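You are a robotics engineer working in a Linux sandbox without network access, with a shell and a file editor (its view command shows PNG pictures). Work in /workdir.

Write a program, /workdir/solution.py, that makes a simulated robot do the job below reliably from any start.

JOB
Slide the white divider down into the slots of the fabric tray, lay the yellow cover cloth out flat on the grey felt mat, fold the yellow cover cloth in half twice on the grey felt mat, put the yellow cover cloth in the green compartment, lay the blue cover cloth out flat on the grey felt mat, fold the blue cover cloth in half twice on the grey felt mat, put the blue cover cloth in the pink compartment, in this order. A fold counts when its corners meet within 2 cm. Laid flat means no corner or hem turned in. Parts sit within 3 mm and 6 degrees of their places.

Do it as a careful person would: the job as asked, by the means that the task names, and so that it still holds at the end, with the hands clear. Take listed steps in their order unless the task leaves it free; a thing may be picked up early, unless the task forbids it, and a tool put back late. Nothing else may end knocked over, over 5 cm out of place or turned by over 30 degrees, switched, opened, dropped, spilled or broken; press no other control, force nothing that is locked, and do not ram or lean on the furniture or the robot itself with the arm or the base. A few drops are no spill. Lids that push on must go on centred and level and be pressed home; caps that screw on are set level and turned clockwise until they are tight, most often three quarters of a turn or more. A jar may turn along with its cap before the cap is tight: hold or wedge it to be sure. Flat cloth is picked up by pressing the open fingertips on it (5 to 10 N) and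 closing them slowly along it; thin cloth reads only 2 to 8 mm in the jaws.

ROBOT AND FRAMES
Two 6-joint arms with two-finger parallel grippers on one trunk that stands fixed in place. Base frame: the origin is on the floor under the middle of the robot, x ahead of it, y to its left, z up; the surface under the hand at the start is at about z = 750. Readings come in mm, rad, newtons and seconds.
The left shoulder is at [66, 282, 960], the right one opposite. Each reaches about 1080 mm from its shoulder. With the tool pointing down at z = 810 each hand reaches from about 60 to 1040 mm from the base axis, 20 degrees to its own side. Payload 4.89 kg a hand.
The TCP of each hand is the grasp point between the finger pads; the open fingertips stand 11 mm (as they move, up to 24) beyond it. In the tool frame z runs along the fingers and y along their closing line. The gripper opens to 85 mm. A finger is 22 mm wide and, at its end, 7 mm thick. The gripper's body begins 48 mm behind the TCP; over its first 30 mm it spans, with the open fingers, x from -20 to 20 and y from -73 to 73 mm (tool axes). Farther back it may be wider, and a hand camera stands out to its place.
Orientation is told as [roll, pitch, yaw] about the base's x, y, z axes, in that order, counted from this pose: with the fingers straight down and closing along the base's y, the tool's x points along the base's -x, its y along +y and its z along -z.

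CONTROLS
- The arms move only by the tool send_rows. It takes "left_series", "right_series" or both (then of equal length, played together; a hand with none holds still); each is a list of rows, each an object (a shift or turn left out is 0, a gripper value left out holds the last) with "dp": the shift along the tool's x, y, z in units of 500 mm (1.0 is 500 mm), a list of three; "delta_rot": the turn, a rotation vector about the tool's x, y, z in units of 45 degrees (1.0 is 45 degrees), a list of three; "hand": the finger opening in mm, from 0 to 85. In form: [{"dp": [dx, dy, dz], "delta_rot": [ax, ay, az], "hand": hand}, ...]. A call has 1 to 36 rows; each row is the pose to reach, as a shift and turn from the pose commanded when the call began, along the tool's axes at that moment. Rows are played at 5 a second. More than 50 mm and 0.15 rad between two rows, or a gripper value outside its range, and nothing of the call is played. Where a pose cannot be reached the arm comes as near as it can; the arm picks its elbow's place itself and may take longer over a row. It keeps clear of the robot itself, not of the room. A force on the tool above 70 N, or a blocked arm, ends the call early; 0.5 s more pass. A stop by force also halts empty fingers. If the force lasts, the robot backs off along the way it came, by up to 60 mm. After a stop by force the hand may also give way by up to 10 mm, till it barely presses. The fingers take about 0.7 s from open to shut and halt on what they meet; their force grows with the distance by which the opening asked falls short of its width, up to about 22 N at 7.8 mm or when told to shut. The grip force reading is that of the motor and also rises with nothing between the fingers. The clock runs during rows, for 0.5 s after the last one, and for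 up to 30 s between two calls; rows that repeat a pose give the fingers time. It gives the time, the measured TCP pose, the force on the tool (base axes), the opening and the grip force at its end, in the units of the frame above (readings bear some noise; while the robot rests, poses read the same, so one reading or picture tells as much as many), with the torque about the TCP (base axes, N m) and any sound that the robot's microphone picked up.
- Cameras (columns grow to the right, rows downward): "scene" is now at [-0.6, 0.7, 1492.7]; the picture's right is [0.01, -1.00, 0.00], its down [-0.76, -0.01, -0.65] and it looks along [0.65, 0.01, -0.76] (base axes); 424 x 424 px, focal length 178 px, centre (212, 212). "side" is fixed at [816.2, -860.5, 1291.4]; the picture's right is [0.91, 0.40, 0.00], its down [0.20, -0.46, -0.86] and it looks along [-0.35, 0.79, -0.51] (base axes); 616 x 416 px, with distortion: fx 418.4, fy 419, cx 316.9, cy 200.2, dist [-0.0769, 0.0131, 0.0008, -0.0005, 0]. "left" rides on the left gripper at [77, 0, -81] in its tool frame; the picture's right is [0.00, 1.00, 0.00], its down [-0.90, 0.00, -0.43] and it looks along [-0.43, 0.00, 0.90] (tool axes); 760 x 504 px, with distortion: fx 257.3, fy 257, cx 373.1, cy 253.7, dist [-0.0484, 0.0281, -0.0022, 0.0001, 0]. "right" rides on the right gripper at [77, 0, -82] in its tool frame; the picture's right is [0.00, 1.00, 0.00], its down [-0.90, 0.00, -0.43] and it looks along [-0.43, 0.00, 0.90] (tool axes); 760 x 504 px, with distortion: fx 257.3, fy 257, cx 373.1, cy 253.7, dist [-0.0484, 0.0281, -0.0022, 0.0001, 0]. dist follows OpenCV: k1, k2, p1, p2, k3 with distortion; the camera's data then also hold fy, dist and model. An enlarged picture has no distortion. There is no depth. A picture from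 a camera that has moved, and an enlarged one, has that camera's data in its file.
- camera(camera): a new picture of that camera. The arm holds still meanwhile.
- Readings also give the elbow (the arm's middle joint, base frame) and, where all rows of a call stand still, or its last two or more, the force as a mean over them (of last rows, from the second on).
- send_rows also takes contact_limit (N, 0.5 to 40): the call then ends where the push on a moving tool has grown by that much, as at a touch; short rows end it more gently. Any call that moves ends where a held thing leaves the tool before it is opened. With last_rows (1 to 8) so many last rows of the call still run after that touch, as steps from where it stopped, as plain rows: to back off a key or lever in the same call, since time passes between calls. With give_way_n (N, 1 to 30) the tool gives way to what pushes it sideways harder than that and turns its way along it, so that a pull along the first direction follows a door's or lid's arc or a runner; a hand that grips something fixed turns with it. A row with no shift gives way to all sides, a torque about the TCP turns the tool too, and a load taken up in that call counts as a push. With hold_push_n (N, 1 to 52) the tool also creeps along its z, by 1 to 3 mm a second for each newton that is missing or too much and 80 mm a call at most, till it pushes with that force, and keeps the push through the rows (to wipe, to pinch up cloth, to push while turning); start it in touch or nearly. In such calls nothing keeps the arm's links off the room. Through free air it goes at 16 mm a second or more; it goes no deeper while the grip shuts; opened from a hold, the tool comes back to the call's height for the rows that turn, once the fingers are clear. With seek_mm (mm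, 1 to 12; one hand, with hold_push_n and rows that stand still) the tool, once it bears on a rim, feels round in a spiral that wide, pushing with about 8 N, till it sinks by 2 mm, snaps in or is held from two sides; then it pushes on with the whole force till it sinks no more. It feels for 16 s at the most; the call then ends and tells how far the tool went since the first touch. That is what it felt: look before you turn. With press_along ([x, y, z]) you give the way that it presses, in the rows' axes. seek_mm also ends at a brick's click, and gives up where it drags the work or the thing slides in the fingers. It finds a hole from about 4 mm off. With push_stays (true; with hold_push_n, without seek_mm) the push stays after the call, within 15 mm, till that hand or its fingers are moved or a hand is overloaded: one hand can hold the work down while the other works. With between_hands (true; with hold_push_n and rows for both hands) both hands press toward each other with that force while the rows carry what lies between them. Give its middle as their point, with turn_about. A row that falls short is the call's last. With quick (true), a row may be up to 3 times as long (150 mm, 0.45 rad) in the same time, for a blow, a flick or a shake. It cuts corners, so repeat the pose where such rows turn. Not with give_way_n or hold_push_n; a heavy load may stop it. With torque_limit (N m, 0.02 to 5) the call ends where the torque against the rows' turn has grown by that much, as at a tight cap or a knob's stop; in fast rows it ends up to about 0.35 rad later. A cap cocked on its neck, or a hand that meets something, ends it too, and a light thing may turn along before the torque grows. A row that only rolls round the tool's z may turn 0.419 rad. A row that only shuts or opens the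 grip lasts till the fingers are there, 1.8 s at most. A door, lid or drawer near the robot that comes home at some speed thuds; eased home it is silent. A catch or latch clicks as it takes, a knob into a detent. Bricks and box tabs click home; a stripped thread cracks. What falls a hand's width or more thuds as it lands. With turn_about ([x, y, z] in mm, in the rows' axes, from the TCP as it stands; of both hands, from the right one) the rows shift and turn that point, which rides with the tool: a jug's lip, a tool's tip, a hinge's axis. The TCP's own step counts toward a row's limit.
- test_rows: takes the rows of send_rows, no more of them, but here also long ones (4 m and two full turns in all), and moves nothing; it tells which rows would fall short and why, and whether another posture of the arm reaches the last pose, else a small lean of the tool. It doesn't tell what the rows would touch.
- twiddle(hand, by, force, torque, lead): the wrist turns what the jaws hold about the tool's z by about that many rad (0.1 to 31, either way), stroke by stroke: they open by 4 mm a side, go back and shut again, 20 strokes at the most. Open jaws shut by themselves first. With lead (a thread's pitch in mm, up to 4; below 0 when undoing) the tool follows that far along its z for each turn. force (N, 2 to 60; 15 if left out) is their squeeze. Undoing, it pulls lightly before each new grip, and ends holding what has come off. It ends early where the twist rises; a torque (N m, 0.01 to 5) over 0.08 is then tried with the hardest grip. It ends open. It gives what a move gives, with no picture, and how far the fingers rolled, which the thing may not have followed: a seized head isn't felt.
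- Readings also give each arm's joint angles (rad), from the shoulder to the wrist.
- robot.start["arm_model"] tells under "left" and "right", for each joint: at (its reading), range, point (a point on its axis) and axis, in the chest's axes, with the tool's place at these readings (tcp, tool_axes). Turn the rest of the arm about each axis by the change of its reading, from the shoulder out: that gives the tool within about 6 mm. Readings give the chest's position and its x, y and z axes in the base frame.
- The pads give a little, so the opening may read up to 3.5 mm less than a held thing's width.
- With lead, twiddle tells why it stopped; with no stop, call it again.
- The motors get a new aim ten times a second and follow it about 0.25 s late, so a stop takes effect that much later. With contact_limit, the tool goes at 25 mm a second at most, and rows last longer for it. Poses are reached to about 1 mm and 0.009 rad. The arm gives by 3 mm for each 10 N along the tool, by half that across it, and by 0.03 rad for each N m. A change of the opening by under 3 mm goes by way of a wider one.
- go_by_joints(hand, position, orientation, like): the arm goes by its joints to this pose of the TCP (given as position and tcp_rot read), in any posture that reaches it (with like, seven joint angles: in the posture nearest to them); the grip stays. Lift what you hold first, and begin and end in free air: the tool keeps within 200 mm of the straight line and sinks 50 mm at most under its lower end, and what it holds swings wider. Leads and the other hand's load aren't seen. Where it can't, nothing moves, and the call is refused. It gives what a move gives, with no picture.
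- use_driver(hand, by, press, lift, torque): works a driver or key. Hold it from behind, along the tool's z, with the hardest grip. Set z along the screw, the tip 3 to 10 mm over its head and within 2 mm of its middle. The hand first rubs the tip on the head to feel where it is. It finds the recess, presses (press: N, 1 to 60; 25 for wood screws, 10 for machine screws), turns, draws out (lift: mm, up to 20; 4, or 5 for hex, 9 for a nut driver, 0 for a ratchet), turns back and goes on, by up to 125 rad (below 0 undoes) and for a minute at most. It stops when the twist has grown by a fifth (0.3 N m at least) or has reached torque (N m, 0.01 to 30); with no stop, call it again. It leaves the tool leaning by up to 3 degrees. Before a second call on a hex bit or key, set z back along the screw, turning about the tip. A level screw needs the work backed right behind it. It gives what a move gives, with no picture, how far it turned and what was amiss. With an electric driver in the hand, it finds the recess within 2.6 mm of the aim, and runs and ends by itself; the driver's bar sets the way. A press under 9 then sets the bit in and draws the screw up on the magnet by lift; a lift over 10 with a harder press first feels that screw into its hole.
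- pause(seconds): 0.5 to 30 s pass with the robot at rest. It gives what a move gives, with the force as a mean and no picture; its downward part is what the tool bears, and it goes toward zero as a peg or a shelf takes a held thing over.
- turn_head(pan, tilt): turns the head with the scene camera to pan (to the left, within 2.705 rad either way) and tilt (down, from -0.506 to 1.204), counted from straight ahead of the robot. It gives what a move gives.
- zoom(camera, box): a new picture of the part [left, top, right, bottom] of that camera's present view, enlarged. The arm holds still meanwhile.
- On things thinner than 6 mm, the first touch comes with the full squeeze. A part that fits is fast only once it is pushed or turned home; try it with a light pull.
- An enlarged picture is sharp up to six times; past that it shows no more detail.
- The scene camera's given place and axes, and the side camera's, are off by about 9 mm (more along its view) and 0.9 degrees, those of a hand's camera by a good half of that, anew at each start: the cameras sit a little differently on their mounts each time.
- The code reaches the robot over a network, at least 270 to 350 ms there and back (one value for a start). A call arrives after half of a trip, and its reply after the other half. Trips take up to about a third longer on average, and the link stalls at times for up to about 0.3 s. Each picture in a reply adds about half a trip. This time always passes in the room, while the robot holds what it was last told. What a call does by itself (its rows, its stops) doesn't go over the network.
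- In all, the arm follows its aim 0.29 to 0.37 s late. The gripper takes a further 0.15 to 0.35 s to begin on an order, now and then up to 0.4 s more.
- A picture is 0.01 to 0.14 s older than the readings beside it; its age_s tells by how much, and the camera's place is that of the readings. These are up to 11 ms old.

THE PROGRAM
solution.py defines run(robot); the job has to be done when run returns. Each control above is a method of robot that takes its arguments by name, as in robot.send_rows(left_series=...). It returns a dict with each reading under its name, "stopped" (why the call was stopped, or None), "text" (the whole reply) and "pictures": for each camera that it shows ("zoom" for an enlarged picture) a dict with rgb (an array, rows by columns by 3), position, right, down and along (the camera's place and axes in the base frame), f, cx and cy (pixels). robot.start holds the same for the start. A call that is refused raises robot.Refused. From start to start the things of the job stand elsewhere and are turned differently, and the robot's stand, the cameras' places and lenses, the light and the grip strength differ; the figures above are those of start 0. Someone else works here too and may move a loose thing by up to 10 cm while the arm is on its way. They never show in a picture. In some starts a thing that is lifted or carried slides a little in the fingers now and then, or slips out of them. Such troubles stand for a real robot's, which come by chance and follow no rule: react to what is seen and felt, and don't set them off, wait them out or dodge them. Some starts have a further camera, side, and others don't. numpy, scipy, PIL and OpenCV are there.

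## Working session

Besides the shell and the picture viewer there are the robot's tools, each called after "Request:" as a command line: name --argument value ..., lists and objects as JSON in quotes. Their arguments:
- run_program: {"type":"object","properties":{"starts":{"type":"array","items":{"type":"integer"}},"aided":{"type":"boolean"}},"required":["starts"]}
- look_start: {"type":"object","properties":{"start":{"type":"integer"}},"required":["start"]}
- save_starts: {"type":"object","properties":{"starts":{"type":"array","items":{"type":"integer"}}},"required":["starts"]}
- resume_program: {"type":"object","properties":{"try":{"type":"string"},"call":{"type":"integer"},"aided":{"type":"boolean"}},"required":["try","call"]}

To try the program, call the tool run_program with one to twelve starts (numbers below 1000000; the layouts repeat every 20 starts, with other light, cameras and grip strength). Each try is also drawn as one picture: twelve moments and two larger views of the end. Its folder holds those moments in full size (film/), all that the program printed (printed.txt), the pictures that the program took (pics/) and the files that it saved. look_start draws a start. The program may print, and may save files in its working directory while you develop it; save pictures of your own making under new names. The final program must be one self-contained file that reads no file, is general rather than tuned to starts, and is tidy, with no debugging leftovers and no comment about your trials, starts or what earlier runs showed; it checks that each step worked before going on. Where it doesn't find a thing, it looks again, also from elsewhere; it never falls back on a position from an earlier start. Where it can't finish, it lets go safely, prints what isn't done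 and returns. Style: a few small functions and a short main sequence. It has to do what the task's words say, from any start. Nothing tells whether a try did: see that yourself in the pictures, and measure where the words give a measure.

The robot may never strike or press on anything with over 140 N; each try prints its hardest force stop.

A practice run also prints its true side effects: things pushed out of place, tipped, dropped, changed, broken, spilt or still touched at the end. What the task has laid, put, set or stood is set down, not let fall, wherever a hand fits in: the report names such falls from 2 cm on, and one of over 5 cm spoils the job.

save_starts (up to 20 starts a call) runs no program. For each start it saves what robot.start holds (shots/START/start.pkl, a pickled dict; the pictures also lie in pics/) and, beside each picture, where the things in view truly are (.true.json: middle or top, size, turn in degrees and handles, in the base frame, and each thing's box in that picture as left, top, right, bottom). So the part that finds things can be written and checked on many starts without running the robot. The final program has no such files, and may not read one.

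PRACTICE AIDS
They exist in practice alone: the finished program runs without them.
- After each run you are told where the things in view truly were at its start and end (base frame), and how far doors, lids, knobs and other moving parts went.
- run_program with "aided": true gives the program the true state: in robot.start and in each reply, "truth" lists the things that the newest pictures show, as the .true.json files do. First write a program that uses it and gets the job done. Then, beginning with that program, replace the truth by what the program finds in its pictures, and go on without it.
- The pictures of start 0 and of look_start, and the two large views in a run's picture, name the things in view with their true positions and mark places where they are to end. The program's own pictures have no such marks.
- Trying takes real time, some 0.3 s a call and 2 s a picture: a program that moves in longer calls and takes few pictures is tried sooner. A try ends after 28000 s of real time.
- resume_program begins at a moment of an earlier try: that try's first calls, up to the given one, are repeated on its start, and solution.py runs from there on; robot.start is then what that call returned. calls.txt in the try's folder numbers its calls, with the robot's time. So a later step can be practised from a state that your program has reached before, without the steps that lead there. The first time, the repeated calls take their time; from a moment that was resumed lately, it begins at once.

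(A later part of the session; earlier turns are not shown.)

```bash
cd /workdir; cat src/40_cloth.py src/50_fold.py src/60_main.py
```

```text
# ---------------------------------------------------------------- seeing a cloth

CLOTH_COLOURS = {"yellow": Colour(48, 12, 0.42, 1.01), "blue": Colour(217, 25, 0.26, 1.01)}
CLOTH_SIDE = 277.0
Corner = namedtuple("Corner", "tip inward angle bend index")


def cloth_in(view, colour, region, step=1.0):
    """The outline of the largest patch of that colour and of a cloth's size, a point each millimetre."""
    plan = Plan(view, region, step)
    found = [ring for ring in plan.outlines(plan.mask(CLOTH_COLOURS[colour]), closing=9, opening=3)
             if 5000 < area(ring) and Box.around(ring, 0).size[0] < 1.6 * CLOTH_SIDE]
    if not found:
        return None
    ring = gaussian_filter1d(found[0], 1.0, axis=0, mode="wrap")
    ring = np.vstack([ring, ring[:1]])
    run = np.r_[0, np.cumsum(distance(ring[1:], ring[:-1]))]
    return np.transpose([np.interp(np.arange(0, run[-1]), run, ring[:, k]) for k in (0, 1)])


def find_cloth(eyes, colour, near=None, z=None):
    """The cloth's whole outline, seen from straight above."""
    z = z or eyes.mat.z + 2
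    for _ in range(4):
        if near is None:
            near = eyes.search(lambda view: cloth_in(view, colour, TABLE.sized(560, 1080), 3.0),
                               f"{colour} cloth", eyes.mat.centre + [0, 100]).mean(0)
        view = eyes.look(near)
        outline = cloth_in(view, colour, square(near, 640, z))
        if outline is not None and view.shows(outline, z):
            return outline
        near = None if outline is None else Box.around(outline, z).centre
    raise Failed(f"the {colour} cloth could not be seen whole")


def side_from(outline, index, way):
    """Direction of the outline as it leaves a point, and how far it strays from a line."""
    points = outline[(index + way * np.arange(5, 36)) % len(outline)]
    centred = points - points.mean(0)
    direction = np.linalg.svd(centred)[2][0]
    direction *= np.sign(direction @ (points[-1] - points[0]))
    return direction, np.std(centred @ across(direction))


def corners_of(outline):
    """The outline's outward corners."""
    ahead, behind = np.roll(outline, -14, 0) - outline, np.roll(outline, 14, 0) - outline
    angles = (bearing(behind.T) - bearing(ahead.T)) % 360
    corners = []
    for index in np.flatnonzero((angles < 145) & (angles == minimum_filter1d(angles, 25, mode="wrap"))):
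        (first, bend_a), (second, bend_b) = (side_from(outline, index, way) for way in (1, -1))
        angle = (bearing(second) - bearing(first)) % 360
        if angle < 150:
            inward = heading(bearing(first) + angle / 2)
            corners.append(Corner(outline[index] - inward, inward, angle, max(bend_a, bend_b), index))
    return corners


def trueness(corner):
    """Near 1 for what looks like one of the cloth's own corners lying free."""
    width = 22 if corner.angle > 88 else 60
    return np.exp(-((corner.angle - 88) / width) ** 2 - (corner.bend / 3.0) ** 2)


def meeting_point(first, second):
    """Where the straight lines through two sets of points meet."""
    normals = [np.linalg.svd(points - points.mean(0), full_matrices=False)[2][1] for points in (first, second)]
    return np.linalg.solve(normals, [normal @ points.mean(0) for normal, points in zip(normals, (first, second))])


def quad_of(outline):
    """The four places where a spread cloth's edges would meet if its corners lay flat, anticlockwise."""
    count = len(outline)
    tips = [distance(outline, corner).argmin() for corner in Box.around(outline, 0).corners]
    return np.array([meeting_point(*(outline[(tip + way * np.arange(45, 150)) % count] for way in (1, -1)))
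                     for tip in tips])


def shortfalls(outline, box):
    """How far the outline stays from each corner of the rectangle."""
    return distance(box.corners[:, None], outline).min(1)


def openness(outline):
    return area(outline) / CLOTH_SIDE ** 2


def lies_flat(outline, mat):
    """Whether the outline is the cloth's full square, with all four corners out, wholly on the mat."""
    if not 0.955 < openness(outline) < 1.06 or mat.outside(outline).max() > -3:
        return False
    quad = quad_of(outline)
    return (distance(quad, np.roll(quad, 1, 0)).min() > CLOTH_SIDE - 16
            and distance(quad[:, None], outline).min(1).max() < 7)


# ---------------------------------------------------------------- pinching

CORNER_PINCH = (16.0, 60.0)
TOP_LAYER_PINCH = (42.0, 36.0)
THICK_GRIP = 3.6
HAND_PARTS = np.array([[0, 0, 52], [0, 45, 28], [0, -45, 28], [88, 0, 32], [-45, 0, 25]], float)


def level_of(xy, mat):
    return mat.z + 2 if mat.outside(xy) < 0 else TABLE.z + 1


def footprint(pose):
    """The corners of the patch that the open fingertips cover."""
    return Box(pose.pos[:2], np.array([22, pose.grip + 14]), pose.angles[2], 0).corners


def hands_clear(poses):
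    """Whether two upright hands in these poses, with their cameras, keep apart."""
    left, right = (pose.pos[:2] + HAND_PARTS[:, :2] @ tool_axes(pose.angles)[:2, :2].T for pose in poses.values())
    return (distance(left[:, None], right) - HAND_PARTS[:, 2:] - HAND_PARTS[:, 2]).min() > 10


def corner_pose(corner, mat, near_yaw=0.0, pinch_size=CORNER_PINCH):
    """Open fingers to both sides of the corner, set deeper if the mat's edge would lie between them."""
    depth, opening = pinch_size
    angles = aim(wrap(bearing(corner.inward), 180, near_yaw))
    poses = [tips_at(xy, level_of(xy, mat) + 2, angles, width)
             for deeper, width in ((0, opening), (6, 0.75 * opening), (14, 0.7 * opening), (22, 0.7 * opening))
             for xy in [corner.tip + (depth + deeper) * corner.inward]]
    return next((pose for pose in poses if abs(np.sign(mat.outside(footprint(pose))).sum()) == 4), poses[0])


def shut_on_cloth(arms, hands, final=0.0):
    """Presses the open fingertips down and shuts them slowly."""
    for _ in range(3):
        widest = max(arms.opening(hand) for hand in hands)
        shares = [1, 1, 1, *np.arange(widest - 10, 19, -10) / widest, 0, 0]
        rows = {hand: [arms.commanded[hand]._replace(grip=np.clip(share * arms.opening(hand), final, 85))
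                       for share in shares] for hand in hands}
        down = -tool_axes(arms.commanded[next(iter(hands))].angles)[2]
        if not arms.play(rows, hold_push_n=7.5, press_along=down.tolist()):
            return


def pinch(arms, poses, lift=45.0):
    """Pinches the cloth up at these poses and lifts it a little; tells if every hand holds."""
    if arms.move(raised(poses, 80)) or arms.move_exactly(raised(poses, 25), 2.0) or arms.move(poses, speed=100):
        return False
    shut_on_cloth(arms, poses)
    arms.move({hand: pose.shifted(lift * UP)._replace(grip=0) for hand, pose in poses.items()}, speed=100, rest=2)
    return all(arms.holds(hand) for hand in poses)


def put_back(arms, poses):
    """Undoes a pinch that did not take as it should."""
    holding = {hand: Pose(pose.pos + 12 * UP) for hand, pose in poses.items() if arms.holds(hand)}
    if holding:
        arms.move(holding, speed=100)
    arms.let_go(poses)


# ---------------------------------------------------------------- laying a cloth flat

RELEASE_HEIGHT = 25.0
SHAKE = False


def draw_out(arms, mat, hand, turn=0.0):
    """Lets the cloth hang from one hand and trails it across the mat; gives the place where it was let go."""
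    way = unit([1.0, -OUTWARD[hand]])
    now = arms.commanded[hand]
    angles = aim(np.clip(now.angles[2] + turn, -YAW_LIMIT, YAW_LIMIT))
    end = tips_at(mat.centre + 170 * way, mat.z + RELEASE_HEIGHT, angles)
    top = end.shifted(xyz(-385 * way, 365))
    arms.move({hand: Pose(xyz(now.pos + 0.2 * (top.pos - now.pos), max(now.pos[2], mat.z + 220)))},
              {hand: top, other(hand): parked(other(hand))}, rest=4)
    arms.move({hand: end}, speed=120, rest=1)
    arms.let_go([hand])
    return end.pos[:2]


def draw(arms, mat, tray, corners, pinch_size):
    """Draws the cloth out by the first corner within reach; gives the places of doubtful grips."""
    for corner in corners:
        for hand in (hand_for(corner.tip), other(hand_for(corner.tip))):
            turn = wrap(-45 * OUTWARD[hand] - bearing(-corner.inward))
            start = {hand: corner_pose(corner, mat, np.clip(-turn / 2, -45, 45), pinch_size)}
            if tray.outside(footprint(start[hand])).min() > 12 and arms.can_reach(raised(start, 100), start):
                arms.move({other(hand): parked(other(hand))})
                if not pinch(arms, start):
                    put_back(arms, start)
                    return [corner.tip]
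                doubtful = arms.opening(hand) > THICK_GRIP or pinch_size != CORNER_PINCH
                return [draw_out(arms, mat, hand, turn)][:doubtful]
    raise Failed("no corner of the cloth is within reach")


def abreast(mat, x, gap, height, angles):
    return {hand: tips_at((x, mat.centre[1] + OUTWARD[hand] * gap / 2), mat.z + height, angles[hand]) for hand in HANDS}


def swing(starts, ends, steps=4):
    """Stages on which the hands rise and circle each other at a steady distance."""
    (middle, line), (goal, _) = (((poses["left"].pos + poses["right"].pos) / 2, poses["left"].pos - poses["right"].pos)
                                 for poses in (starts, ends))
    turn, gap = wrap(90 - bearing(line)), np.linalg.norm(line[:2]) - 8
    return [{hand: Pose(xyz(middle[:2] + t * (goal - middle)[:2]
                            + OUTWARD[hand] * gap / 2 * heading(bearing(line) + t * turn),
                            middle[2] + np.sqrt(t) * (goal - middle)[2]), starts[hand].angles + aim(t * turn), 0)
             for hand in HANDS} for t in np.linspace(0, 1, steps + 1)[1:]]


def plan_spread(arms, mat, tray, pair, middle):
    """How both hands can take a pair of corners: their poses, the way up, the way to trail; or None."""
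    pair = sorted(pair, key=lambda corner: -corner.tip[1])
    for left, right in (pair, pair[::-1]):
        line = left.tip - right.tip
        turn, way = wrap(90 - bearing(line)), np.sign(across(line) @ (middle - left.tip))
        starts = {"left": corner_pose(left, mat, -turn / 2), "right": corner_pose(right, mat, -turn / 2)}
        tops = abreast(mat, mat.centre[0] - 180 * way, 0, 296, {hand: aim() for hand in HANDS})
        rise = swing(starts, tops, 2 if abs(turn) < 25 else 4)
        if (abs(turn) < 100 and hands_clear(starts)
                and min(tray.outside(footprint(pose)).min() for pose in starts.values()) > 12
                and arms.can_reach(raised(starts, 80), starts, *rise)):
            return starts, rise, way
    return None


def stretch(arms):
    """Parts the hands until the cloth between them is nearly taut; gives their distance."""
    start = dict(arms.commanded)
    steps = np.arange(2.5, max(340 - distance(start["left"].pos, start["right"].pos), 10) / 2, 2.5)
    arms.play({hand: [start[hand].shifted([0, OUTWARD[hand] * step, 0]) for step in steps] for hand in HANDS},
              contact_limit=1.5)
    return distance(arms.commanded["left"].pos, arms.commanded["right"].pos)


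def shake(arms):
    """Flaps the hanging cloth to and fro."""
    swings = (50, 50, -50, -50, 50, 50, -50, -50, 50, -50, 50, -50, 0, 0, 0, 0, 0, 0, 0, 0)
    arms.play({hand: [arms.commanded[hand].shifted([x, 0, 0]) for x in swings] for hand in HANDS}, quick=True)


def spread(arms, mat, starts, rise, way, stubborn):
    """Lifts the cloth by two corners, pulls it taut and trails it onto the mat; gives doubtful places."""
    if not pinch(arms, starts):
        put_back(arms, starts)
        return [pose.pos[:2] for pose in starts.values()]
    thick = [hand for hand in HANDS if arms.opening(hand) > THICK_GRIP]
    arms.move(*rise, rest=3)
    gap = stretch(arms)
    if stubborn:
        shake(arms)
    holding = [hand for hand in HANDS if arms.holds(hand)]
    if len(holding) < 2:
        return [draw_out(arms, mat, hand) for hand in holding]
    ends = abreast(mat, mat.centre[0] + way * (CLOTH_SIDE / 2 - 10), gap - 6, RELEASE_HEIGHT,
                   {hand: pose.angles for hand, pose in rise[-1].items()})
    arms.move(ends, speed=110, rest=1)
    arms.let_go(HANDS)
    return [ends[hand].pos[:2] for hand in (thick if 235 < gap < 295 else HANDS)]


def pair_merit(outline, a, b):
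    """How much two corners look like the ends of one of the cloth's edges."""
    span = distance(a.tip, b.tip)
    along = min((a.index - b.index) % len(outline), (b.index - a.index) % len(outline))
    if not 170 < span < 1.1 * CLOTH_SIDE:
        return -np.inf
    return (min(span / CLOTH_SIDE, 1) + 0.5 * np.exp(-((along - CLOTH_SIDE) / 30) ** 2)
            + 0.2 * abs(a.tip[1] - b.tip[1]) / span)


def squared(quad):
    """The corners of the fully spread cloth that lie nearest to these."""
    spokes = (quad - quad.mean(0)) @ [1, 1j]
    yaw = np.degrees(np.angle(spokes @ (-1j) ** np.arange(4)))
    return quad.mean(0) + (CLOTH_SIDE + 3) / np.sqrt(2) * heading(yaw + 90 * np.arange(4)).T


def smooth(arms, mat, quad):
    """Strokes the corners outward with the shut fingertips, two at a time."""
    goals, ordered = squared(quad), np.argsort(quad[:, 0])
    for pair in (ordered[:2], ordered[2:]):
        index = dict(zip(HANDS, pair[np.argsort(-quad[pair, 1])]))
        inward = {hand: unit(quad.mean(0) - quad[i]) for hand, i in index.items()}

        def tips(corners, depth, height):
            return {hand: tips_at(corners[i] + depth * inward[hand], mat.z + height,
                                  aim(wrap(bearing(inward[hand]), 180))) for hand, i in index.items()}
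        arms.move(tips(quad, 42, 70))
        arms.move(tips(quad, 42, 9), tips(quad, 20, 4), speed=70)
        rows = [tips(quad + share * (goals - quad), 20, 4) for share in (0, 0, 0, 0.15, 0.4, 0.65, 0.9, 1, 1)]
        arms.play({hand: [row[hand] for row in rows] for hand in HANDS}, hold_push_n=3.5)
        arms.move(raised(arms.commanded, 60))


def unfold(arms, mat, tray, outline, doubts, chance, afresh):
    """Spreads the cloth by two corners if it can, else draws it out by one; gives the doubtful places."""
    corners = corners_of(outline)
    worth = {corner.index: trueness(corner) + 0.1 * chance.random()
             - 0.7 * any(distance(corner.tip, place) < 50 for place in doubts) for corner in corners}
    pairs = sorted(((pair_merit(outline, a, b) + worth[a.index] + worth[b.index], (a, b))
                    for a, b in itertools.combinations(corners, 2)), key=lambda entry: -entry[0])
    if not afresh and mat.outside(outline.mean(0)) < 0:
        for merit, pair in pairs:
            plan = merit > 1.7 and plan_spread(arms, mat, tray, pair, outline.mean(0))
            if plan:
                return spread(arms, mat, *plan, SHAKE)
    pinch_size = TOP_LAYER_PINCH if afresh and chance.random() < 0.4 else CORNER_PINCH
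    return draw(arms, mat, tray, sorted(corners, key=lambda corner: -worth[corner.index]), pinch_size)


def lay_flat(arms, eyes, tray, colour, near=None):
    """Works on the cloth until it is seen to lie flat on the mat; gives its outline."""
    mat, chance = eyes.mat, np.random.default_rng(0)
    doubts, history, smoothed = [], [], []
    for _ in range(45):
        outline = find_cloth(eyes, colour, near)
        if lies_flat(outline, mat):
            return outline
        share = openness(outline)
        if share > 0.8 and mat.outside(outline).max() < 0 and len(smoothed) < (2 if share > 0.9 else 1):
            smooth(arms, mat, quad_of(outline))
            smoothed.append(share)
            continue
        history.append(share)
        afresh = share < 0.9 and len(history) > 3 and max(history[-3:]) < max(history[:-3]) + 0.1
        doubts = unfold(arms, mat, tray, outline, doubts, chance, afresh)
        history, smoothed = [] if afresh else history, []
        near = mat.centre if not doubts or mat.outside(doubts[0]) < 0 else doubts[0]
    raise Failed(f"the {colour} cloth could not be laid flat")


# ---------------------------------------------------------------- folding and stowing

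HALF_SIDE = CLOTH_SIDE / 2
FIRST_OPENING = 40.0
STACK_PINCH = (24.0, 64.0)
UNDERLAP = 0.0
END_PINCHES = ((20.0, 64.0), (18.0, 62.0))
DRAWN, SHORT, FLIP_HEIGHT, FLIP_TILT, ARC, RELEASE = [0, 7], 66.0, 26.0, 75.0, 70.0, 24.0
END_LEAN, LEAN_DEPTH, LOOSE = 45.0, 17.0, 10.0


def edge_point(outline, start, way):
    """Where the outline is met on the way out from a point within it."""
    ahead = outline[(outline - start) @ way > 0]
    near_line = ahead[np.abs((ahead - start) @ across(way)) < 25]
    return start + way * np.median((near_line - start) @ way)


def tilted(angles, toward, degrees):
    """Tool angles with the hand's body tipped that far in a direction."""
    tilt = Rotation.from_rotvec(np.radians(degrees) * xyz(across(toward), 0))
    return wrap((tilt * Rotation.from_euler("xyz", angles, degrees=True)).as_euler("xyz", degrees=True), 360, angles)


def trail(arms, ends, z, way, hang, tilt):
    """Lets that length of cloth hang, brushes its hems backward on the mat and lays it down."""
    runs = np.cumsum([0, 15, 1.1 * (hang - 41), 110])

    def back(run):
        height = np.interp(run, runs, [14, 15, hang - 25, hang + 10])
        return {hand: tips_at(xy - run * way, z + height, tilted(angles, way, np.interp(run, runs, [tilt, tilt, tilt / 2, 0])))
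                for hand, (xy, angles) in ends.items()}
    top = raised(back(runs[-1]), 12)
    rows = [back(runs[-1] * (1 - share)) for share in (*eased(runs[-1] / 14), 1)]
    if not (arms.move({hand: Pose(xyz(arms.commanded[hand].pos, pose.pos[2])) for hand, pose in top.items()}, speed=100)
            or arms.move(top, back(runs[-1]), speed=120, rest=3)):
        arms.play({hand: [row[hand] for row in rows] for hand in ends})
    arms.let_go(ends, 22)


def drape(arms, mat, starts, line, way, tilt=0.0):
    """Lifts the cloth by its middle line so that the halves hang together, and lays it down so."""
    if not pinch(arms, starts):
        put_back(arms, starts)
        return False
    span = fingertips(starts["left"])[:2] - fingertips(starts["right"])[:2]
    middle, turn = mat.centre + 95 * way, aim(wrap(bearing(line) - bearing(span)))
    ends = {hand: (middle + OUTWARD[hand] * (np.linalg.norm(span) - 2) / 2 * line, pose.angles + turn)
            for hand, pose in starts.items()}
    trail(arms, ends, mat.z, way, HALF_SIDE - starts["left"].grip / 2 - 3, tilt)
    return True


def is_rectangle(outline, size, mat):
    """Whether the outline is a rectangle of about that size on the mat, with no layer far astray."""
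    box = fit_box(outline, mat.z)
    excess = np.sort(Box.around(outline, mat.z).size) - np.sort(size)
    return (excess.min() > -12 and excess.max() < 14 and shortfalls(outline, box).max() < 13
            and mat.outside(outline).max() < 0)


def fold_once(arms, eyes, colour, outline):
    """Halves the cloth along a line that runs away from the robot; its open edge comes to the left."""
    mat = eyes.mat
    quad = quad_of(outline)
    near, *_, far = sorted((quad + np.roll(quad, 1, 0)) / 2, key=lambda middle: middle[0])
    line = unit(far - near)
    middle = (near + far) / 2 + UNDERLAP / 2 * across(line)
    starts = {hand: tips_at(edge_point(outline, middle, OUTWARD[hand] * line) - 13 * OUTWARD[hand] * line,
                            mat.z + 4, aim(bearing(line)), FIRST_OPENING) for hand in HANDS}
    drape(arms, mat, starts, heading(0), heading(-90))
    outline = find_cloth(eyes, colour, mat.centre)
    return outline if is_rectangle(outline, (CLOTH_SIDE, HALF_SIDE), mat) else None


def leaning(tip, outward, depth, z, opening):
    """The hand leaning outward over a corner, with the lowest edge of its fingertips at that depth and height."""
    lean = np.radians(END_LEAN)
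    return tips_at(tip - (depth + 11 * np.cos(lean)) * outward, z + 11 * np.sin(lean), aim(bearing(outward), END_LEAN), opening)


def take_end(arms, mat, box):
    """Pinches the two far corners so that the hands lean outward; gives the hands' poses, or None."""
    (tip, outward), (spine, spine_outward) = ((box.point(box.size / 2 * [1, side] + shift), unit([1, side] @ box.axes))
                                              for side, shift in ((1, [0, 0]), (-1, DRAWN)))
    upright = tips_at(tip - END_PINCHES[0][0] * outward, mat.z + 5, aim(bearing(outward)), END_PINCHES[0][1])
    holds = {"left": leaning(tip, outward, LEAN_DEPTH, mat.z + 1.5, LOOSE),
             "right": leaning(spine, spine_outward, END_PINCHES[1][0], mat.z + 5, END_PINCHES[1][1])}
    arms.move({"left": upright.shifted(80 * UP), "right": holds["right"].shifted([0, -90, 100])})
    arms.move_exactly({"left": upright.shifted(25 * UP)}, 1.5)
    arms.move({"left": upright}, speed=100)
    shut_on_cloth(arms, ["left"], LOOSE)
    stage_done(arms, "gathered")
    start = fingertips(arms.commanded["left"]._replace(grip=LOOSE))
    arms.play({"left": [tips_at((1 - t) * start[:2] + t * fingertips(holds["left"])[:2],
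                                start[2] + 1 + 11 * np.sin(np.radians(t * END_LEAN)), aim(bearing(outward), t * END_LEAN), LOOSE)
                        for t in eased(6)]})
    arms.move({"left": Pose(grip=0)}, rest=3)
    arms.move({"left": Pose(arms.commanded["left"].pos + 6 * UP)})
    stage_done(arms, "leant")
    if not pinch(arms, {"right": holds["right"]}, lift=6):
        return None
    return {hand: arms.commanded[hand]._replace(grip=0) for hand in HANDS}


def stage_done(arms, name):
    pass


def turn_over(arms, mat, holds, way, run):
    """Carries the held end over in an arc; the hands tip over with it, so that its hem is turned too."""
    def stage(share):
        height = np.interp(share, [0, 1], [24, FLIP_HEIGHT]) + ARC * np.sin(np.pi * share)
        return {hand: tips_at(fingertips(pose)[:2] + way * run * (1 - np.cos(np.pi * share)) / 2, mat.z + height,
                              tilted(pose.angles, way, FLIP_TILT * min(1, 1.2 * share))) for hand, pose in holds.items()}
    rows = [stage(share) for share in (*eased(22), 1)]
    arms.play({hand: [row[hand] for row in rows] for hand in HANDS})
    before_release(arms)
    arms.move({hand: Pose(grip=RELEASE) for hand in HANDS}, rest=3)
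    clear = {hand: Pose(pose.pos - 30 * tool_axes(pose.angles)[:, 2]) for hand, pose in rows[-1].items()}
    arms.move(clear, speed=60)
    arms.move({hand: Pose(pose.pos + [50, 60 * OUTWARD[hand], 90], holds[hand].angles) for hand, pose in clear.items()})


def before_release(arms):
    pass


def fold_again(arms, eyes, colour, outline):
    """Halves the halved cloth crosswise by turning its far end over onto its near end."""
    mat = eyes.mat
    box = fit_box(outline, mat.z).facing(0)
    holds = take_end(arms, mat, box)
    if holds is None:
        return None
    turn_over(arms, mat, holds, -box.axes[0], box.size[0] - SHORT)
    outline = find_cloth(eyes, colour, mat.centre)
    return outline if is_rectangle(outline, (HALF_SIDE, HALF_SIDE), mat) else None


def stow(arms, eyes, colour, outline, floor):
    """Takes the folded cloth by its four loose corners and lays it into the compartment along a diagonal."""
    mat, hand = eyes.mat, hand_for(floor.centre)
    box = fit_box(outline, mat.z)
    tip = max(box.corners, key=lambda corner: (corner - box.centre) @ heading(45))
    inward = unit(box.centre - tip)
    start = {hand: tips_at(tip + STACK_PINCH[0] * inward, mat.z + 9, aim(wrap(bearing(inward), 180)), STACK_PINCH[1])}
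    if not pinch(arms, start, lift=30):
        put_back(arms, start)
        return False
    way = heading(wrap(floor.yaw + 45, 90, bearing(-inward)))
    angles = aim(wrap(bearing(way), 180, start[hand].angles[2]))
    hang = np.sqrt(2) * HALF_SIDE - STACK_PINCH[0]

    def over(run, height):
        return tips_at(floor.centre + run * way, FLOOR_Z + height, angles)

    clear = start[hand].shifted(xyz(130 * inward, 250))._replace(grip=0)
    arms.move({hand: clear.shifted(-80 * UP)}, {hand: clear}, {hand: over(-100, 250)}, speed=120, rest=3)
    arms.move({hand: over(-100, hang + 8)}, speed=100, rest=1)
    arms.play({hand: [over(176 * t - 100, 14 + (hang - 6) * (1 - t) * (1 + 0.4 * t)) for t in (*eased(16), 1)]})
    arms.let_go([hand], 24)
    outline = find_cloth(eyes, colour, floor.centre, FLOOR_Z + 10)
    return floor.outside(outline).max() < 12 and area(outline) > 0.7 * HALF_SIDE ** 2


def put_away(arms, eyes, tray, colour, compartment):
    """Flattens, folds and stows one cloth, beginning again wherever a step has not worked."""
    near = None
    for _ in range(6):
        outline = lay_flat(arms, eyes, tray.box, colour, near)
        near = eyes.mat.centre
        for fold in (fold_once, fold_again):
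            outline = None if outline is None else fold(arms, eyes, colour, outline)
        if outline is not None and stow(arms, eyes, colour, outline, tray.floors[compartment]):
            return
    raise Failed(f"the {colour} cloth could not be folded and stowed")


# ---------------------------------------------------------------- the job

def run(robot):
    arms = Arms(robot)
    eyes = Eyes(arms)
    tray = find_tray(eyes)
    fit_divider(arms, eyes, tray.box)
    put_away(arms, eyes, tray, "yellow", "green")
    put_away(arms, eyes, tray, "blue", "pink")
    arms.move({hand: parked(hand) for hand in HANDS})
```

```bash
cd /workdir; cat src/30_divider.py; cat dev/hooks.py dev/restore.py dev/h0.py dev/h3.py dev/t.sh dev/build.sh dev/logs.sh dev/last.sh dev/data.py; ls runs | tail -20; nproc
```

```text
# ---------------------------------------------------------------- the tray and the divider

FLOOR_COLOURS = {"green": Colour(125, 45, 0.07, 0.6), "pink": Colour(338, 27, 0.07, 0.6)}
WOOD = Colour(29, 13, 0.27, 0.8)
FLOOR_SIZE = np.array([174.0, 171.0])
FLOOR_Z = TABLE.z + 7
TRAY_SIZE = (364.0, 188.0)
RIM_Z = TABLE.z + 40
STAND_SIZE = np.array([90.0, 40.0])
STAND_Z = TABLE.z + 20
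DIVIDER_LENGTH = 174.0
DIVIDER_TOP = TABLE.z + 52
GRIP_ABOVE_TOP = 4.0
DIVIDER_GRIP_Z = DIVIDER_TOP + GRIP_ABOVE_TOP

Tray = namedtuple("Tray", "box floors")


def tray_in(view, region=TABLE, step=2.0, tolerance=0.25):
    plan = Plan(view, region._replace(z=FLOOR_Z), step)
    floors = {name: best_box(plan, [plan.mask(colour)], FLOOR_SIZE, 5, tolerance)
              for name, colour in FLOOR_COLOURS.items()}
    if None in floors.values():
        return None
    green, pink = floors["green"].centre, floors["pink"].centre
    return Tray(Box((green + pink) / 2, np.array(TRAY_SIZE), bearing(green - pink), FLOOR_Z), floors)


def find_tray(eyes):
    """The tray with its two floors, measured from straight above."""
    tray = None
    for half in (140, 140, 170, 200):
        centre = (tray or eyes.search(tray_in, "tray")).box.centre
        tray = tray_in(eyes.look(centre, half), square(centre, 480, FLOOR_Z), 0.7, 0.05)
        if tray and distance(tray.box.centre, centre) < 25:
            return tray
    raise Failed("the tray could not be measured")


def stand_in(view, tray, region=TABLE, step=2.0):
    plan = Plan(view, region._replace(z=STAND_Z), step)
    wood = plan.mask(WOOD) & (plan.val > 0.18) & (tray.outside(plan.grid) > 8)
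    return best_box(plan, [wood], STAND_SIZE - [0, 8], 13, tolerance=0.4)


def find_stand(eyes, tray):
    """The stand in which the divider waits, measured from straight above."""
    stand = None
    for _ in range(5):
        centre = (stand or eyes.search(lambda view: stand_in(view, tray), "divider's stand", tray.centre)).centre
        stand = stand_in(eyes.look(centre, 110), tray, square(centre, 300, STAND_Z), 0.5)
        if stand and distance(stand.centre, centre) < 16 and distance(stand.size, STAND_SIZE) < 4:
            return stand
    raise Failed("the divider's stand could not be measured")


def take_divider(arms, eyes, hand, tray):
    for _ in range(4):
        stand = find_stand(eyes, tray)
        grasp = Pose(xyz(stand.centre, DIVIDER_GRIP_Z), aim(wrap(stand.yaw, 180)), 40)
        arms.move_exactly({hand: grasp.shifted(35 * UP)})
        if not arms.move({hand: grasp}, speed=25, contact_limit=5):
            arms.move({hand: Pose(grip=0)}, rest=3)
            arms.move({hand: Pose(grasp.pos + 50 * UP)}, speed=80)
            if arms.holds(hand):
                return
        arms.let_go([hand], 40)
    raise Failed("the divider could not be picked up")


def held_offset(arms, eyes, hand, slot):
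    """How far the held divider's middle is from the fingers, seen by its end against the dark mat."""
    end_way = -heading(slot.angles[2])
    spot = eyes.mat.point(np.clip(eyes.mat.local(slot.pos[:2]), -MAT_SIZE / 2 + 30, MAT_SIZE / 2 - 30))
    arms.move({hand: Pose(xyz(spot - end_way * DIVIDER_LENGTH / 2, slot.pos[2] + 50), slot.angles)}, speed=150, rest=2)
    view, tcp = eyes.zoom(hand, [223, 0, 523, 200]), arms.pose(hand).pos
    starts, z = tcp[:2] + end_way * DIVIDER_LENGTH / 2 + np.outer([-1, 0, 1], across(end_way)), tcp[2] - GRIP_ABOVE_TOP
    reach = max((reach for reach in range(4, 17) if view.shows(starts + reach * end_way, z)), default=3)
    ends, drops = steps_along(view, starts, end_way, z, reach, lambda rgb: -brightening(rgb))
    if not arms.holds(hand) or not len(ends) or np.median(drops) < 0.008:
        raise Failed("the divider is no longer in the hand")
    return end_way * np.median((ends - starts.mean(0)) @ end_way)


def slide_in(arms, hand, slot):
    """Lowers the divider at the slot, then round about it, until it goes all the way down."""
    along = heading(slot.angles[2])
    for lengthwise, sideways in ((0, 0), (2, 0), (-2, 0), (0, 2.5), (0, -2.5), (4, 0), (-4, 0)):
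        pose = slot.shifted(xyz(lengthwise * along + sideways * across(along), 0))
        arms.move_exactly({hand: pose.shifted(42 * UP)})
        arms.move({hand: pose.shifted(-4 * UP)}, speed=20, contact_limit=5)
        if arms.pose(hand).pos[2] < slot.pos[2] + 15:
            return True
        arms.move({hand: Pose(xyz(arms.commanded[hand].pos, slot.pos[2] + 46))}, speed=50)
    return False


def divider_is_home(arms, hand, slot):
    """Feels for the divider's top edge with the shut fingertips."""
    top = tips_at(slot.pos[:2], DIVIDER_TOP, slot.angles)
    arms.move({hand: top.shifted(35 * UP)}, rest=2)
    arms.move({hand: top.shifted(10 * UP)}, speed=60)
    touched = arms.move({hand: top.shifted(-6 * UP)}, speed=12, contact_limit=5)
    height = arms.pose(hand).pos[2] - top.pos[2]
    arms.move({hand: top.shifted(70 * UP)})
    return bool(touched) and abs(height) < 3


def fit_divider(arms, eyes, tray):
    hand = hand_for(tray.centre)
    take_divider(arms, eyes, hand, tray)
    yaw = wrap(tray.yaw + 90, 180, bearing(tray.centre - eyes.mat.centre))
    slot = Pose(xyz(tray.centre, DIVIDER_GRIP_Z), aim(yaw))
    for _ in range(3):
        if slide_in(arms, hand, slot.shifted(-xyz(held_offset(arms, eyes, hand, slot), 0))):
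            arms.let_go([hand])
            if divider_is_home(arms, hand, slot):
                return
            break
    raise Failed("the divider did not go down into the slots")

# ======================= development only =======================
import os, time, pickle, json, functools
_T0 = time.time()
_LOG = open("log.txt", "w", buffering=1)
_S = dict(now=0, n=0, reply=None, view=None, pic=0, step="")


def log(*a):
    print(f"{_S['now']:5.0f} #{_S['n']}", *a, file=_LOG)


def start_no():
    return int(os.getcwd().rsplit("start", 1)[1].split("_")[0])


def run_no():
    return int(os.path.basename(os.getcwd()).split("_")[0])


def truth(name):
    for t in (_S["reply"] or {}).get("truth") or []:
        if t["name"].startswith(name):
            return t


class Logged:
    """Robot wrapper that logs every stop and refusal."""
    def __init__(self, robot):
        self._r = robot; self.start = robot.start; self.Refused = robot.Refused
    def __getattr__(self, name):
        f = getattr(self._r, name)
        def call(**kw):
            _S["n"] += 1
            r = f(**kw)
            _S["now"] = r.get("time", _S["now"])
            if name in ("zoom", "camera"):
                _S["reply"] = r
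            if name != "test_rows":
                extra = [l for l in r["text"].split("\n") if not l.startswith(("time", "left_", "right_", "chest", "head", "left joints", "right joints"))]
                if r.get("stopped") or (extra and name not in ("camera", "zoom")):
                    txt = ' | '.join(extra)
                    if "as much as was asked" not in txt and (r.get("stopped") or not txt.startswith("stops so far") or "|" in txt):
                        log(f"!! {txt[:120]} w={r['left_grip_width']},{r['right_grip_width']}")
            return r
        return call


def guarded(fn):
    def run(robot):
        import traceback
        try:
            fn(Logged(robot))
            log("END")
        except Exception:
            log("EXC", traceback.format_exc())
    return run


def picture(view, region, tag, marks=(), tc=None, size=460):
    plan = Plan(view, region, region.size[0] / size)
    im = np.ascontiguousarray(np.clip(plan.rgb, 0, 255).astype(np.uint8)[:size, :size, ::-1])
    def px(p):
        q = (region.local(p) + region.size / 2) / plan.step
        return int(round(q[1])), int(round(q[0]))
    for c in marks:
        cv2.line(im, px(c.tip), px(c.tip + 16 * c.inward), (255, 255, 0), 1)
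        cv2.putText(im, f"{trueness(c):.1f}", px(c.tip - 14 * c.inward + [3, -10]), 0, 0.45, (255, 255, 0), 1)
    for i, p in enumerate([] if tc is None else tc):
        cv2.circle(im, px(p[:2]), 4, (255, 0, 255), 1)
    _S["pic"] += 1
    cv2.putText(im, f"{start_no()}.{_S['pic']} {tag}", (4, 20), 0, 0.7, (0, 0, 255), 2)
    cv2.imwrite(f"v{_S['pic']:02d}.jpg", im, [cv2.IMWRITE_JPEG_QUALITY, 93])


def wrapped(name, after=None, before=None, owner=None):
    fn = getattr(owner, name) if owner else globals()[name]
    @functools.wraps(fn)
    def w(*a, **k):
        if before: before(*a, **k)
        r = fn(*a, **k)
        if after: after(r, *a, **k)
        return r
    setattr(owner, name, w) if owner else globals().__setitem__(name, w)


def rnd(x, n=0):
    return str(np.round(x, n).astype(int if n == 0 else float).tolist()).replace(" ", "")


def _seen(o, eyes, colour, near=None, z=None):
    t = truth(colour); tc = None if t is None else np.array(t["own_corners"])
    box = fit_box(o, 0); A = area(o) / CLOTH_SIDE ** 2; step = _S["step"]
    msg = f"SEEN v{_S['pic'] + 1} {colour} after {step} A={A:.2f}"
    if A > 0.8:
        q = quad_of(o); msg += f" sh{rnd(distance(q[:, None], o).min(1))} {rnd(distance(q, np.roll(q, 1, 0)))}"
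    elif step in ("fold1", "fold2", "stow"):
        msg += f" box{rnd(box.size)} around{rnd(Box.around(o, 0).size)} short{rnd(shortfalls(o, box))} dent{box.outside(o).min():.0f}"
    if t:
        D = distance(tc[:, None], tc)
        msg += f" | open {t['lies_open']} top {t['top_z']:.0f}"
        if step == "fold1": msg += f" GAPS {rnd(np.sort(np.diag(np.roll(D, 1, 1)))[:2])}"
        elif step in ("fold2", "stow"): msg += f" SPREAD {D.max():.0f} flat{distance(tc[:, None, :2], tc[:, :2]).max():.0f} {rnd(tc - [*tc[:, :2].mean(0), 750])}"
        elif A > 0.8:
            q = quad_of(o); order = distance(q[:, None], tc[:, :2]).argmin(1)
            msg += f" err{rnd(distance(q, tc[order, :2]))} z{rnd(tc[order, 2] - 754)}"
    log(msg)
    small = step in ("fold2", "stow") and A < 0.35
    region = square(o.mean(0), 240, 756) if small else square(eyes.mat.centre if eyes.mat.outside(o.mean(0)) < 0 else o.mean(0), 460, 756)
    picture(_S["view"], region, f"{step} {A:.2f}", [] if step in ("fold1", "fold2", "stow") else corners_of(o), tc)
    with open(f"v{_S['pic']:02d}.pkl", "wb") as f:
        pickle.dump(dict(o=o, tc=tc, step=step, colour=colour), f)


def _step(tag):
    return lambda *a, **k: _S.update(step=tag)


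def _pinched(ok, arms, poses, *a, **k):
    log("PINCH", _S["step"], ok, *[f"{h[0]}{rnd(p.pos[:2])}y{p.angles[2]:.0f}o{p.grip:.0f} w{arms.opening(h)} g{arms.readings[h + '_grasp_force']:.0f}" for h, p in poses.items()])


wrapped("zoom", lambda v, *a, **k: _S.update(view=v), owner=Eyes)
wrapped("find_cloth", _seen)
wrapped("pinch", _pinched)
wrapped("stretch", lambda g, arms: log(f"STRETCH {g:.0f} w", arms.opening("left"), arms.opening("right")))
for _n, _t in (("draw", "draw"), ("smooth", "iron"), ("spread", "spread"), ("fold_once", "fold1"), ("fold_again", "fold2"), ("stow", "stow")):
    wrapped(_n, before=_step(_t), after=(lambda r, *a, _t=_t, **k: log("RESULT", _t, r is not None and r is not False)) if _t[0] == "f" or _t == "stow" else None)
wrapped("lay_flat", before=_step("start"), after=lambda *a, **k: log("FLAT"))
wrapped("find_tray", lambda t, eyes: log("TRAY", rnd(t.box.centre, 1), round(t.box.yaw, 2), [rnd(f.size, 1) for f in t.floors.values()], "mat", rnd(eyes.mat.centre, 1), round(eyes.mat.z, 1), "true", (truth("fabric") or {}).get("centre")))
wrapped("find_stand", lambda s, *a: log("STAND", rnd(s.centre, 1), round(s.yaw, 1), rnd(s.size, 1), "true", [(truth("white") or {}).get(k) for k in ("centre", "yaw")]))
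wrapped("held_offset", lambda o, arms, *a: log("OFFSET", rnd(o, 1), "w", arms.opening("right")))
wrapped("slide_in", lambda r, arms, hand, slot: log("SLID", r, rnd(arms.pose(hand).pos - slot.pos, 1), arms.readings[hand + "_contact_force"]))
wrapped("divider_is_home", lambda r, *a: log("HOME", r))

import glob
from PIL import Image

def load_picture(path):
    d = json.load(open(path[:-3] + "json")); d["rgb"] = np.asarray(Image.open(path).convert("RGB"))
    return d

def restored_eyes(arms, run):
    folder = f"/workdir/runs/{run}"
    eyes = Eyes.__new__(Eyes); eyes.arms, eyes.robot = arms, arms and arms.robot
    cache = folder + "/eyes.pkl"
    if not os.path.exists(cache):
        mat = find_mat(View(load_picture(folder + "/pics/000_scene.png"))); mounts, gains = {}, {}
        for hand in HANDS:
            pics = [load_picture(f) for f in sorted(glob.glob(f"{folder}/pics/*_{hand}.png"))[1:6]]
            mounts[hand], mat = fit_mount(pics, mat)
            grey = np.median(Plan(View(pics[-1], mounts[hand]), mat.sized(300, 300), step=4.0).rgb.reshape(-1, 3), axis=0)
            gains[hand] = grey.mean() / grey
        pickle.dump((mounts, gains, tuple(mat)), open(cache, "wb"))
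    eyes.mounts, eyes.gains, mat = pickle.load(open(cache, "rb")); eyes.mat = Box(*mat)
    return eyes


def snap(arms, camera, box, tag):
    im = np.ascontiguousarray(np.asarray(arms.robot.zoom(camera=camera, box=list(box))["pictures"]["zoom"]["rgb"])[..., ::-1])
    h, w = im.shape[:2]; m = min(h, w)
    im = cv2.resize(im[(h - m) // 2:(h + m) // 2, (w - m) // 2:(w + m) // 2], (460, 460))
    _S["pic"] += 1
    cv2.putText(im, f"{start_no()}.{_S['pic']} {tag}", (4, 20), 0, 0.7, (0, 0, 255), 2)
    cv2.imwrite(f"v{_S['pic']:02d}.jpg", im)


def side_snap(arms, point, half, tag):
    if "side" not in _S:
        _S["side"] = View(load_picture(glob.glob(f"/workdir/runs/03*_start{start_no()}/pics/000_side.png")[0]))
    v = _S["side"]; c = v.pixels(np.array(point, float)); r = half * v.focal[0] / distance(point, v.pos)
    snap(arms, "side", [int(c[0] - 1.48 * r), int(c[1] - r), int(c[0] + 1.48 * r), int(c[1] + r)], tag)


def saved_outline(run, number):
    return pickle.load(open(f"/workdir/runs/{run}/v{number:02d}.pkl", "rb"))["o"]

STATES = {2: ("049_start2", "035_start2", 1)}
def half_state(arms):
    k = start_no()
    if k in STATES and not globals().get("USE059"):
        run_, eyes_run, n = STATES[k]
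    else:
        run_ = eyes_run = f"059_start{k}"
        n = [int(re.search(r"SEEN v(\d+)", l).group(1)) for l in open(f"/workdir/runs/{run_}/log.txt") if "after fold1" in l][0]
    d = pickle.load(open(f"/workdir/runs/{run_}/v{n:02d}.pkl", "rb"))
    _S["colour"] = d["colour"]
    return restored_eyes(arms, eyes_run), d["colour"], d["o"], d["tc"]

def tell(arms, tag, hand="left", box=(213, 130, 533, 400), pic=True):
    if pic: snap(arms, hand, box, tag)
    else: arms.robot.zoom(camera=hand, box=[100, 30, 660, 400])
    t = truth(_S["colour"])
    tip = fingertips(arms.pose("left")._replace(grip=0))
    log("CORNERS", tag, "tip", rnd(tip - [625, 0, 754]), t and rnd(np.array(t["own_corners"]) - [625, 0, 754]), "w", arms.opening("left"), arms.opening("right"))

PICS = 0
wrapped("take_end", lambda r, arms, *a: tell(arms, "pinched", pic=PICS))
wrapped("stage_done", lambda r, arms, name: tell(arms, name, pic=PICS, box=(273, 170, 473, 370)))
wrapped("before_release", lambda r, arms: tell(arms, "laid", pic=PICS))

@guarded
def run(robot):
    globals().update(PARAMS[run_no() - BASE]); log("PARAMS", PARAMS[run_no() - BASE])
    arms = Arms(robot); eyes, colour, outline, tc0 = half_state(arms); mat = eyes.mat; _S["step"] = "fold2"
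    log("HALF", rnd(tc0 - [625, 0, 754]))
    fold_again(arms, eyes, colour, outline)
    if "side" in robot.start.get("pictures", {}) or start_no() == 2:
        side_snap(arms, xyz(truth(colour)["centre"], 760), 80, "end")
#!/bin/bash
# t.sh FILE 'dict(...), dict(...)' : one parameter set for each of the next runs
cd /workdir; N=$(ls runs | tail -1 | cut -c1-3); echo "BASE = $((10#$N + 1))
PARAMS = [$2]" > dev/p.py; dev/build.sh dev/restore.py dev/h0.py dev/$1.py dev/p.py
#!/bin/bash
cd /workdir; cat src/[1-8]*.py dev/hooks.py "$@" > solution.py; python3 -m py_compile solution.py
#!/bin/bash
cd /workdir; for d in $(ls -d runs/* | tail -$1); do echo ${d#runs/}; grep -v "END\|TRAIL\|RESULT" $d/log.txt | cut -c7-200; done; date
#!/bin/bash
# last.sh N SIZE COLS : logs and pictures of the last N runs
cd /workdir; D=$(ls -d runs/* | tail -$1); for d in $D; do echo $d; grep -v "END" $d/log.txt | cut -c7-220; done; python3 dev/pick.py $2 $3 $(for d in $D; do ls $d/v*.jpg; done); date
import sys,glob,re,json
# data.py RUN [regex of lines to show] [starts]
run=sys.argv[1]; pat=sys.argv[2] if len(sys.argv)>2 else None
for d in sorted(glob.glob(f"runs/{run}_start*"), key=lambda d: int(re.search(r"start(\d+)", d).group(1))):
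    k=d.split("start")[1]
    if len(sys.argv)>3 and k not in sys.argv[3].split(","): continue
    L=open(d+"/log.txt").read().strip().split("\n")
    seq=[]
    for l in L:
        m=re.search(r"after (\w+) A=([\d.]+)",l)
        if m: seq.append({"start":"@","fold1":"F","fold2":"G","stow":"T"}.get(m.group(1),m.group(1)[0])+m.group(2).replace("0.","").replace("1.","1"))
        elif "FLAT" in l: seq.append("FLAT")
        elif "RESULT" in l: seq.append("ok" if "True" in l else "NO")
    print(k+":", " ".join(seq), "|", L[-1][-60:])
    for l in L:
        if pat and re.search(pat,l): print("    ",re.sub(r"^ *\d+ (#\d+) (SEEN|PINCH)?|yellow after|blue after","\\1",l)[:190])
061_start2
062_start2
063_start2
064_start2
065_start2
066_start2
067_start2
068_start2
069_start2
070_start10
071_start2
072_start2
073_start10
074_start9
075_start9
076_start10
077_start2
078_start9
079_start10
080_start2
2
```

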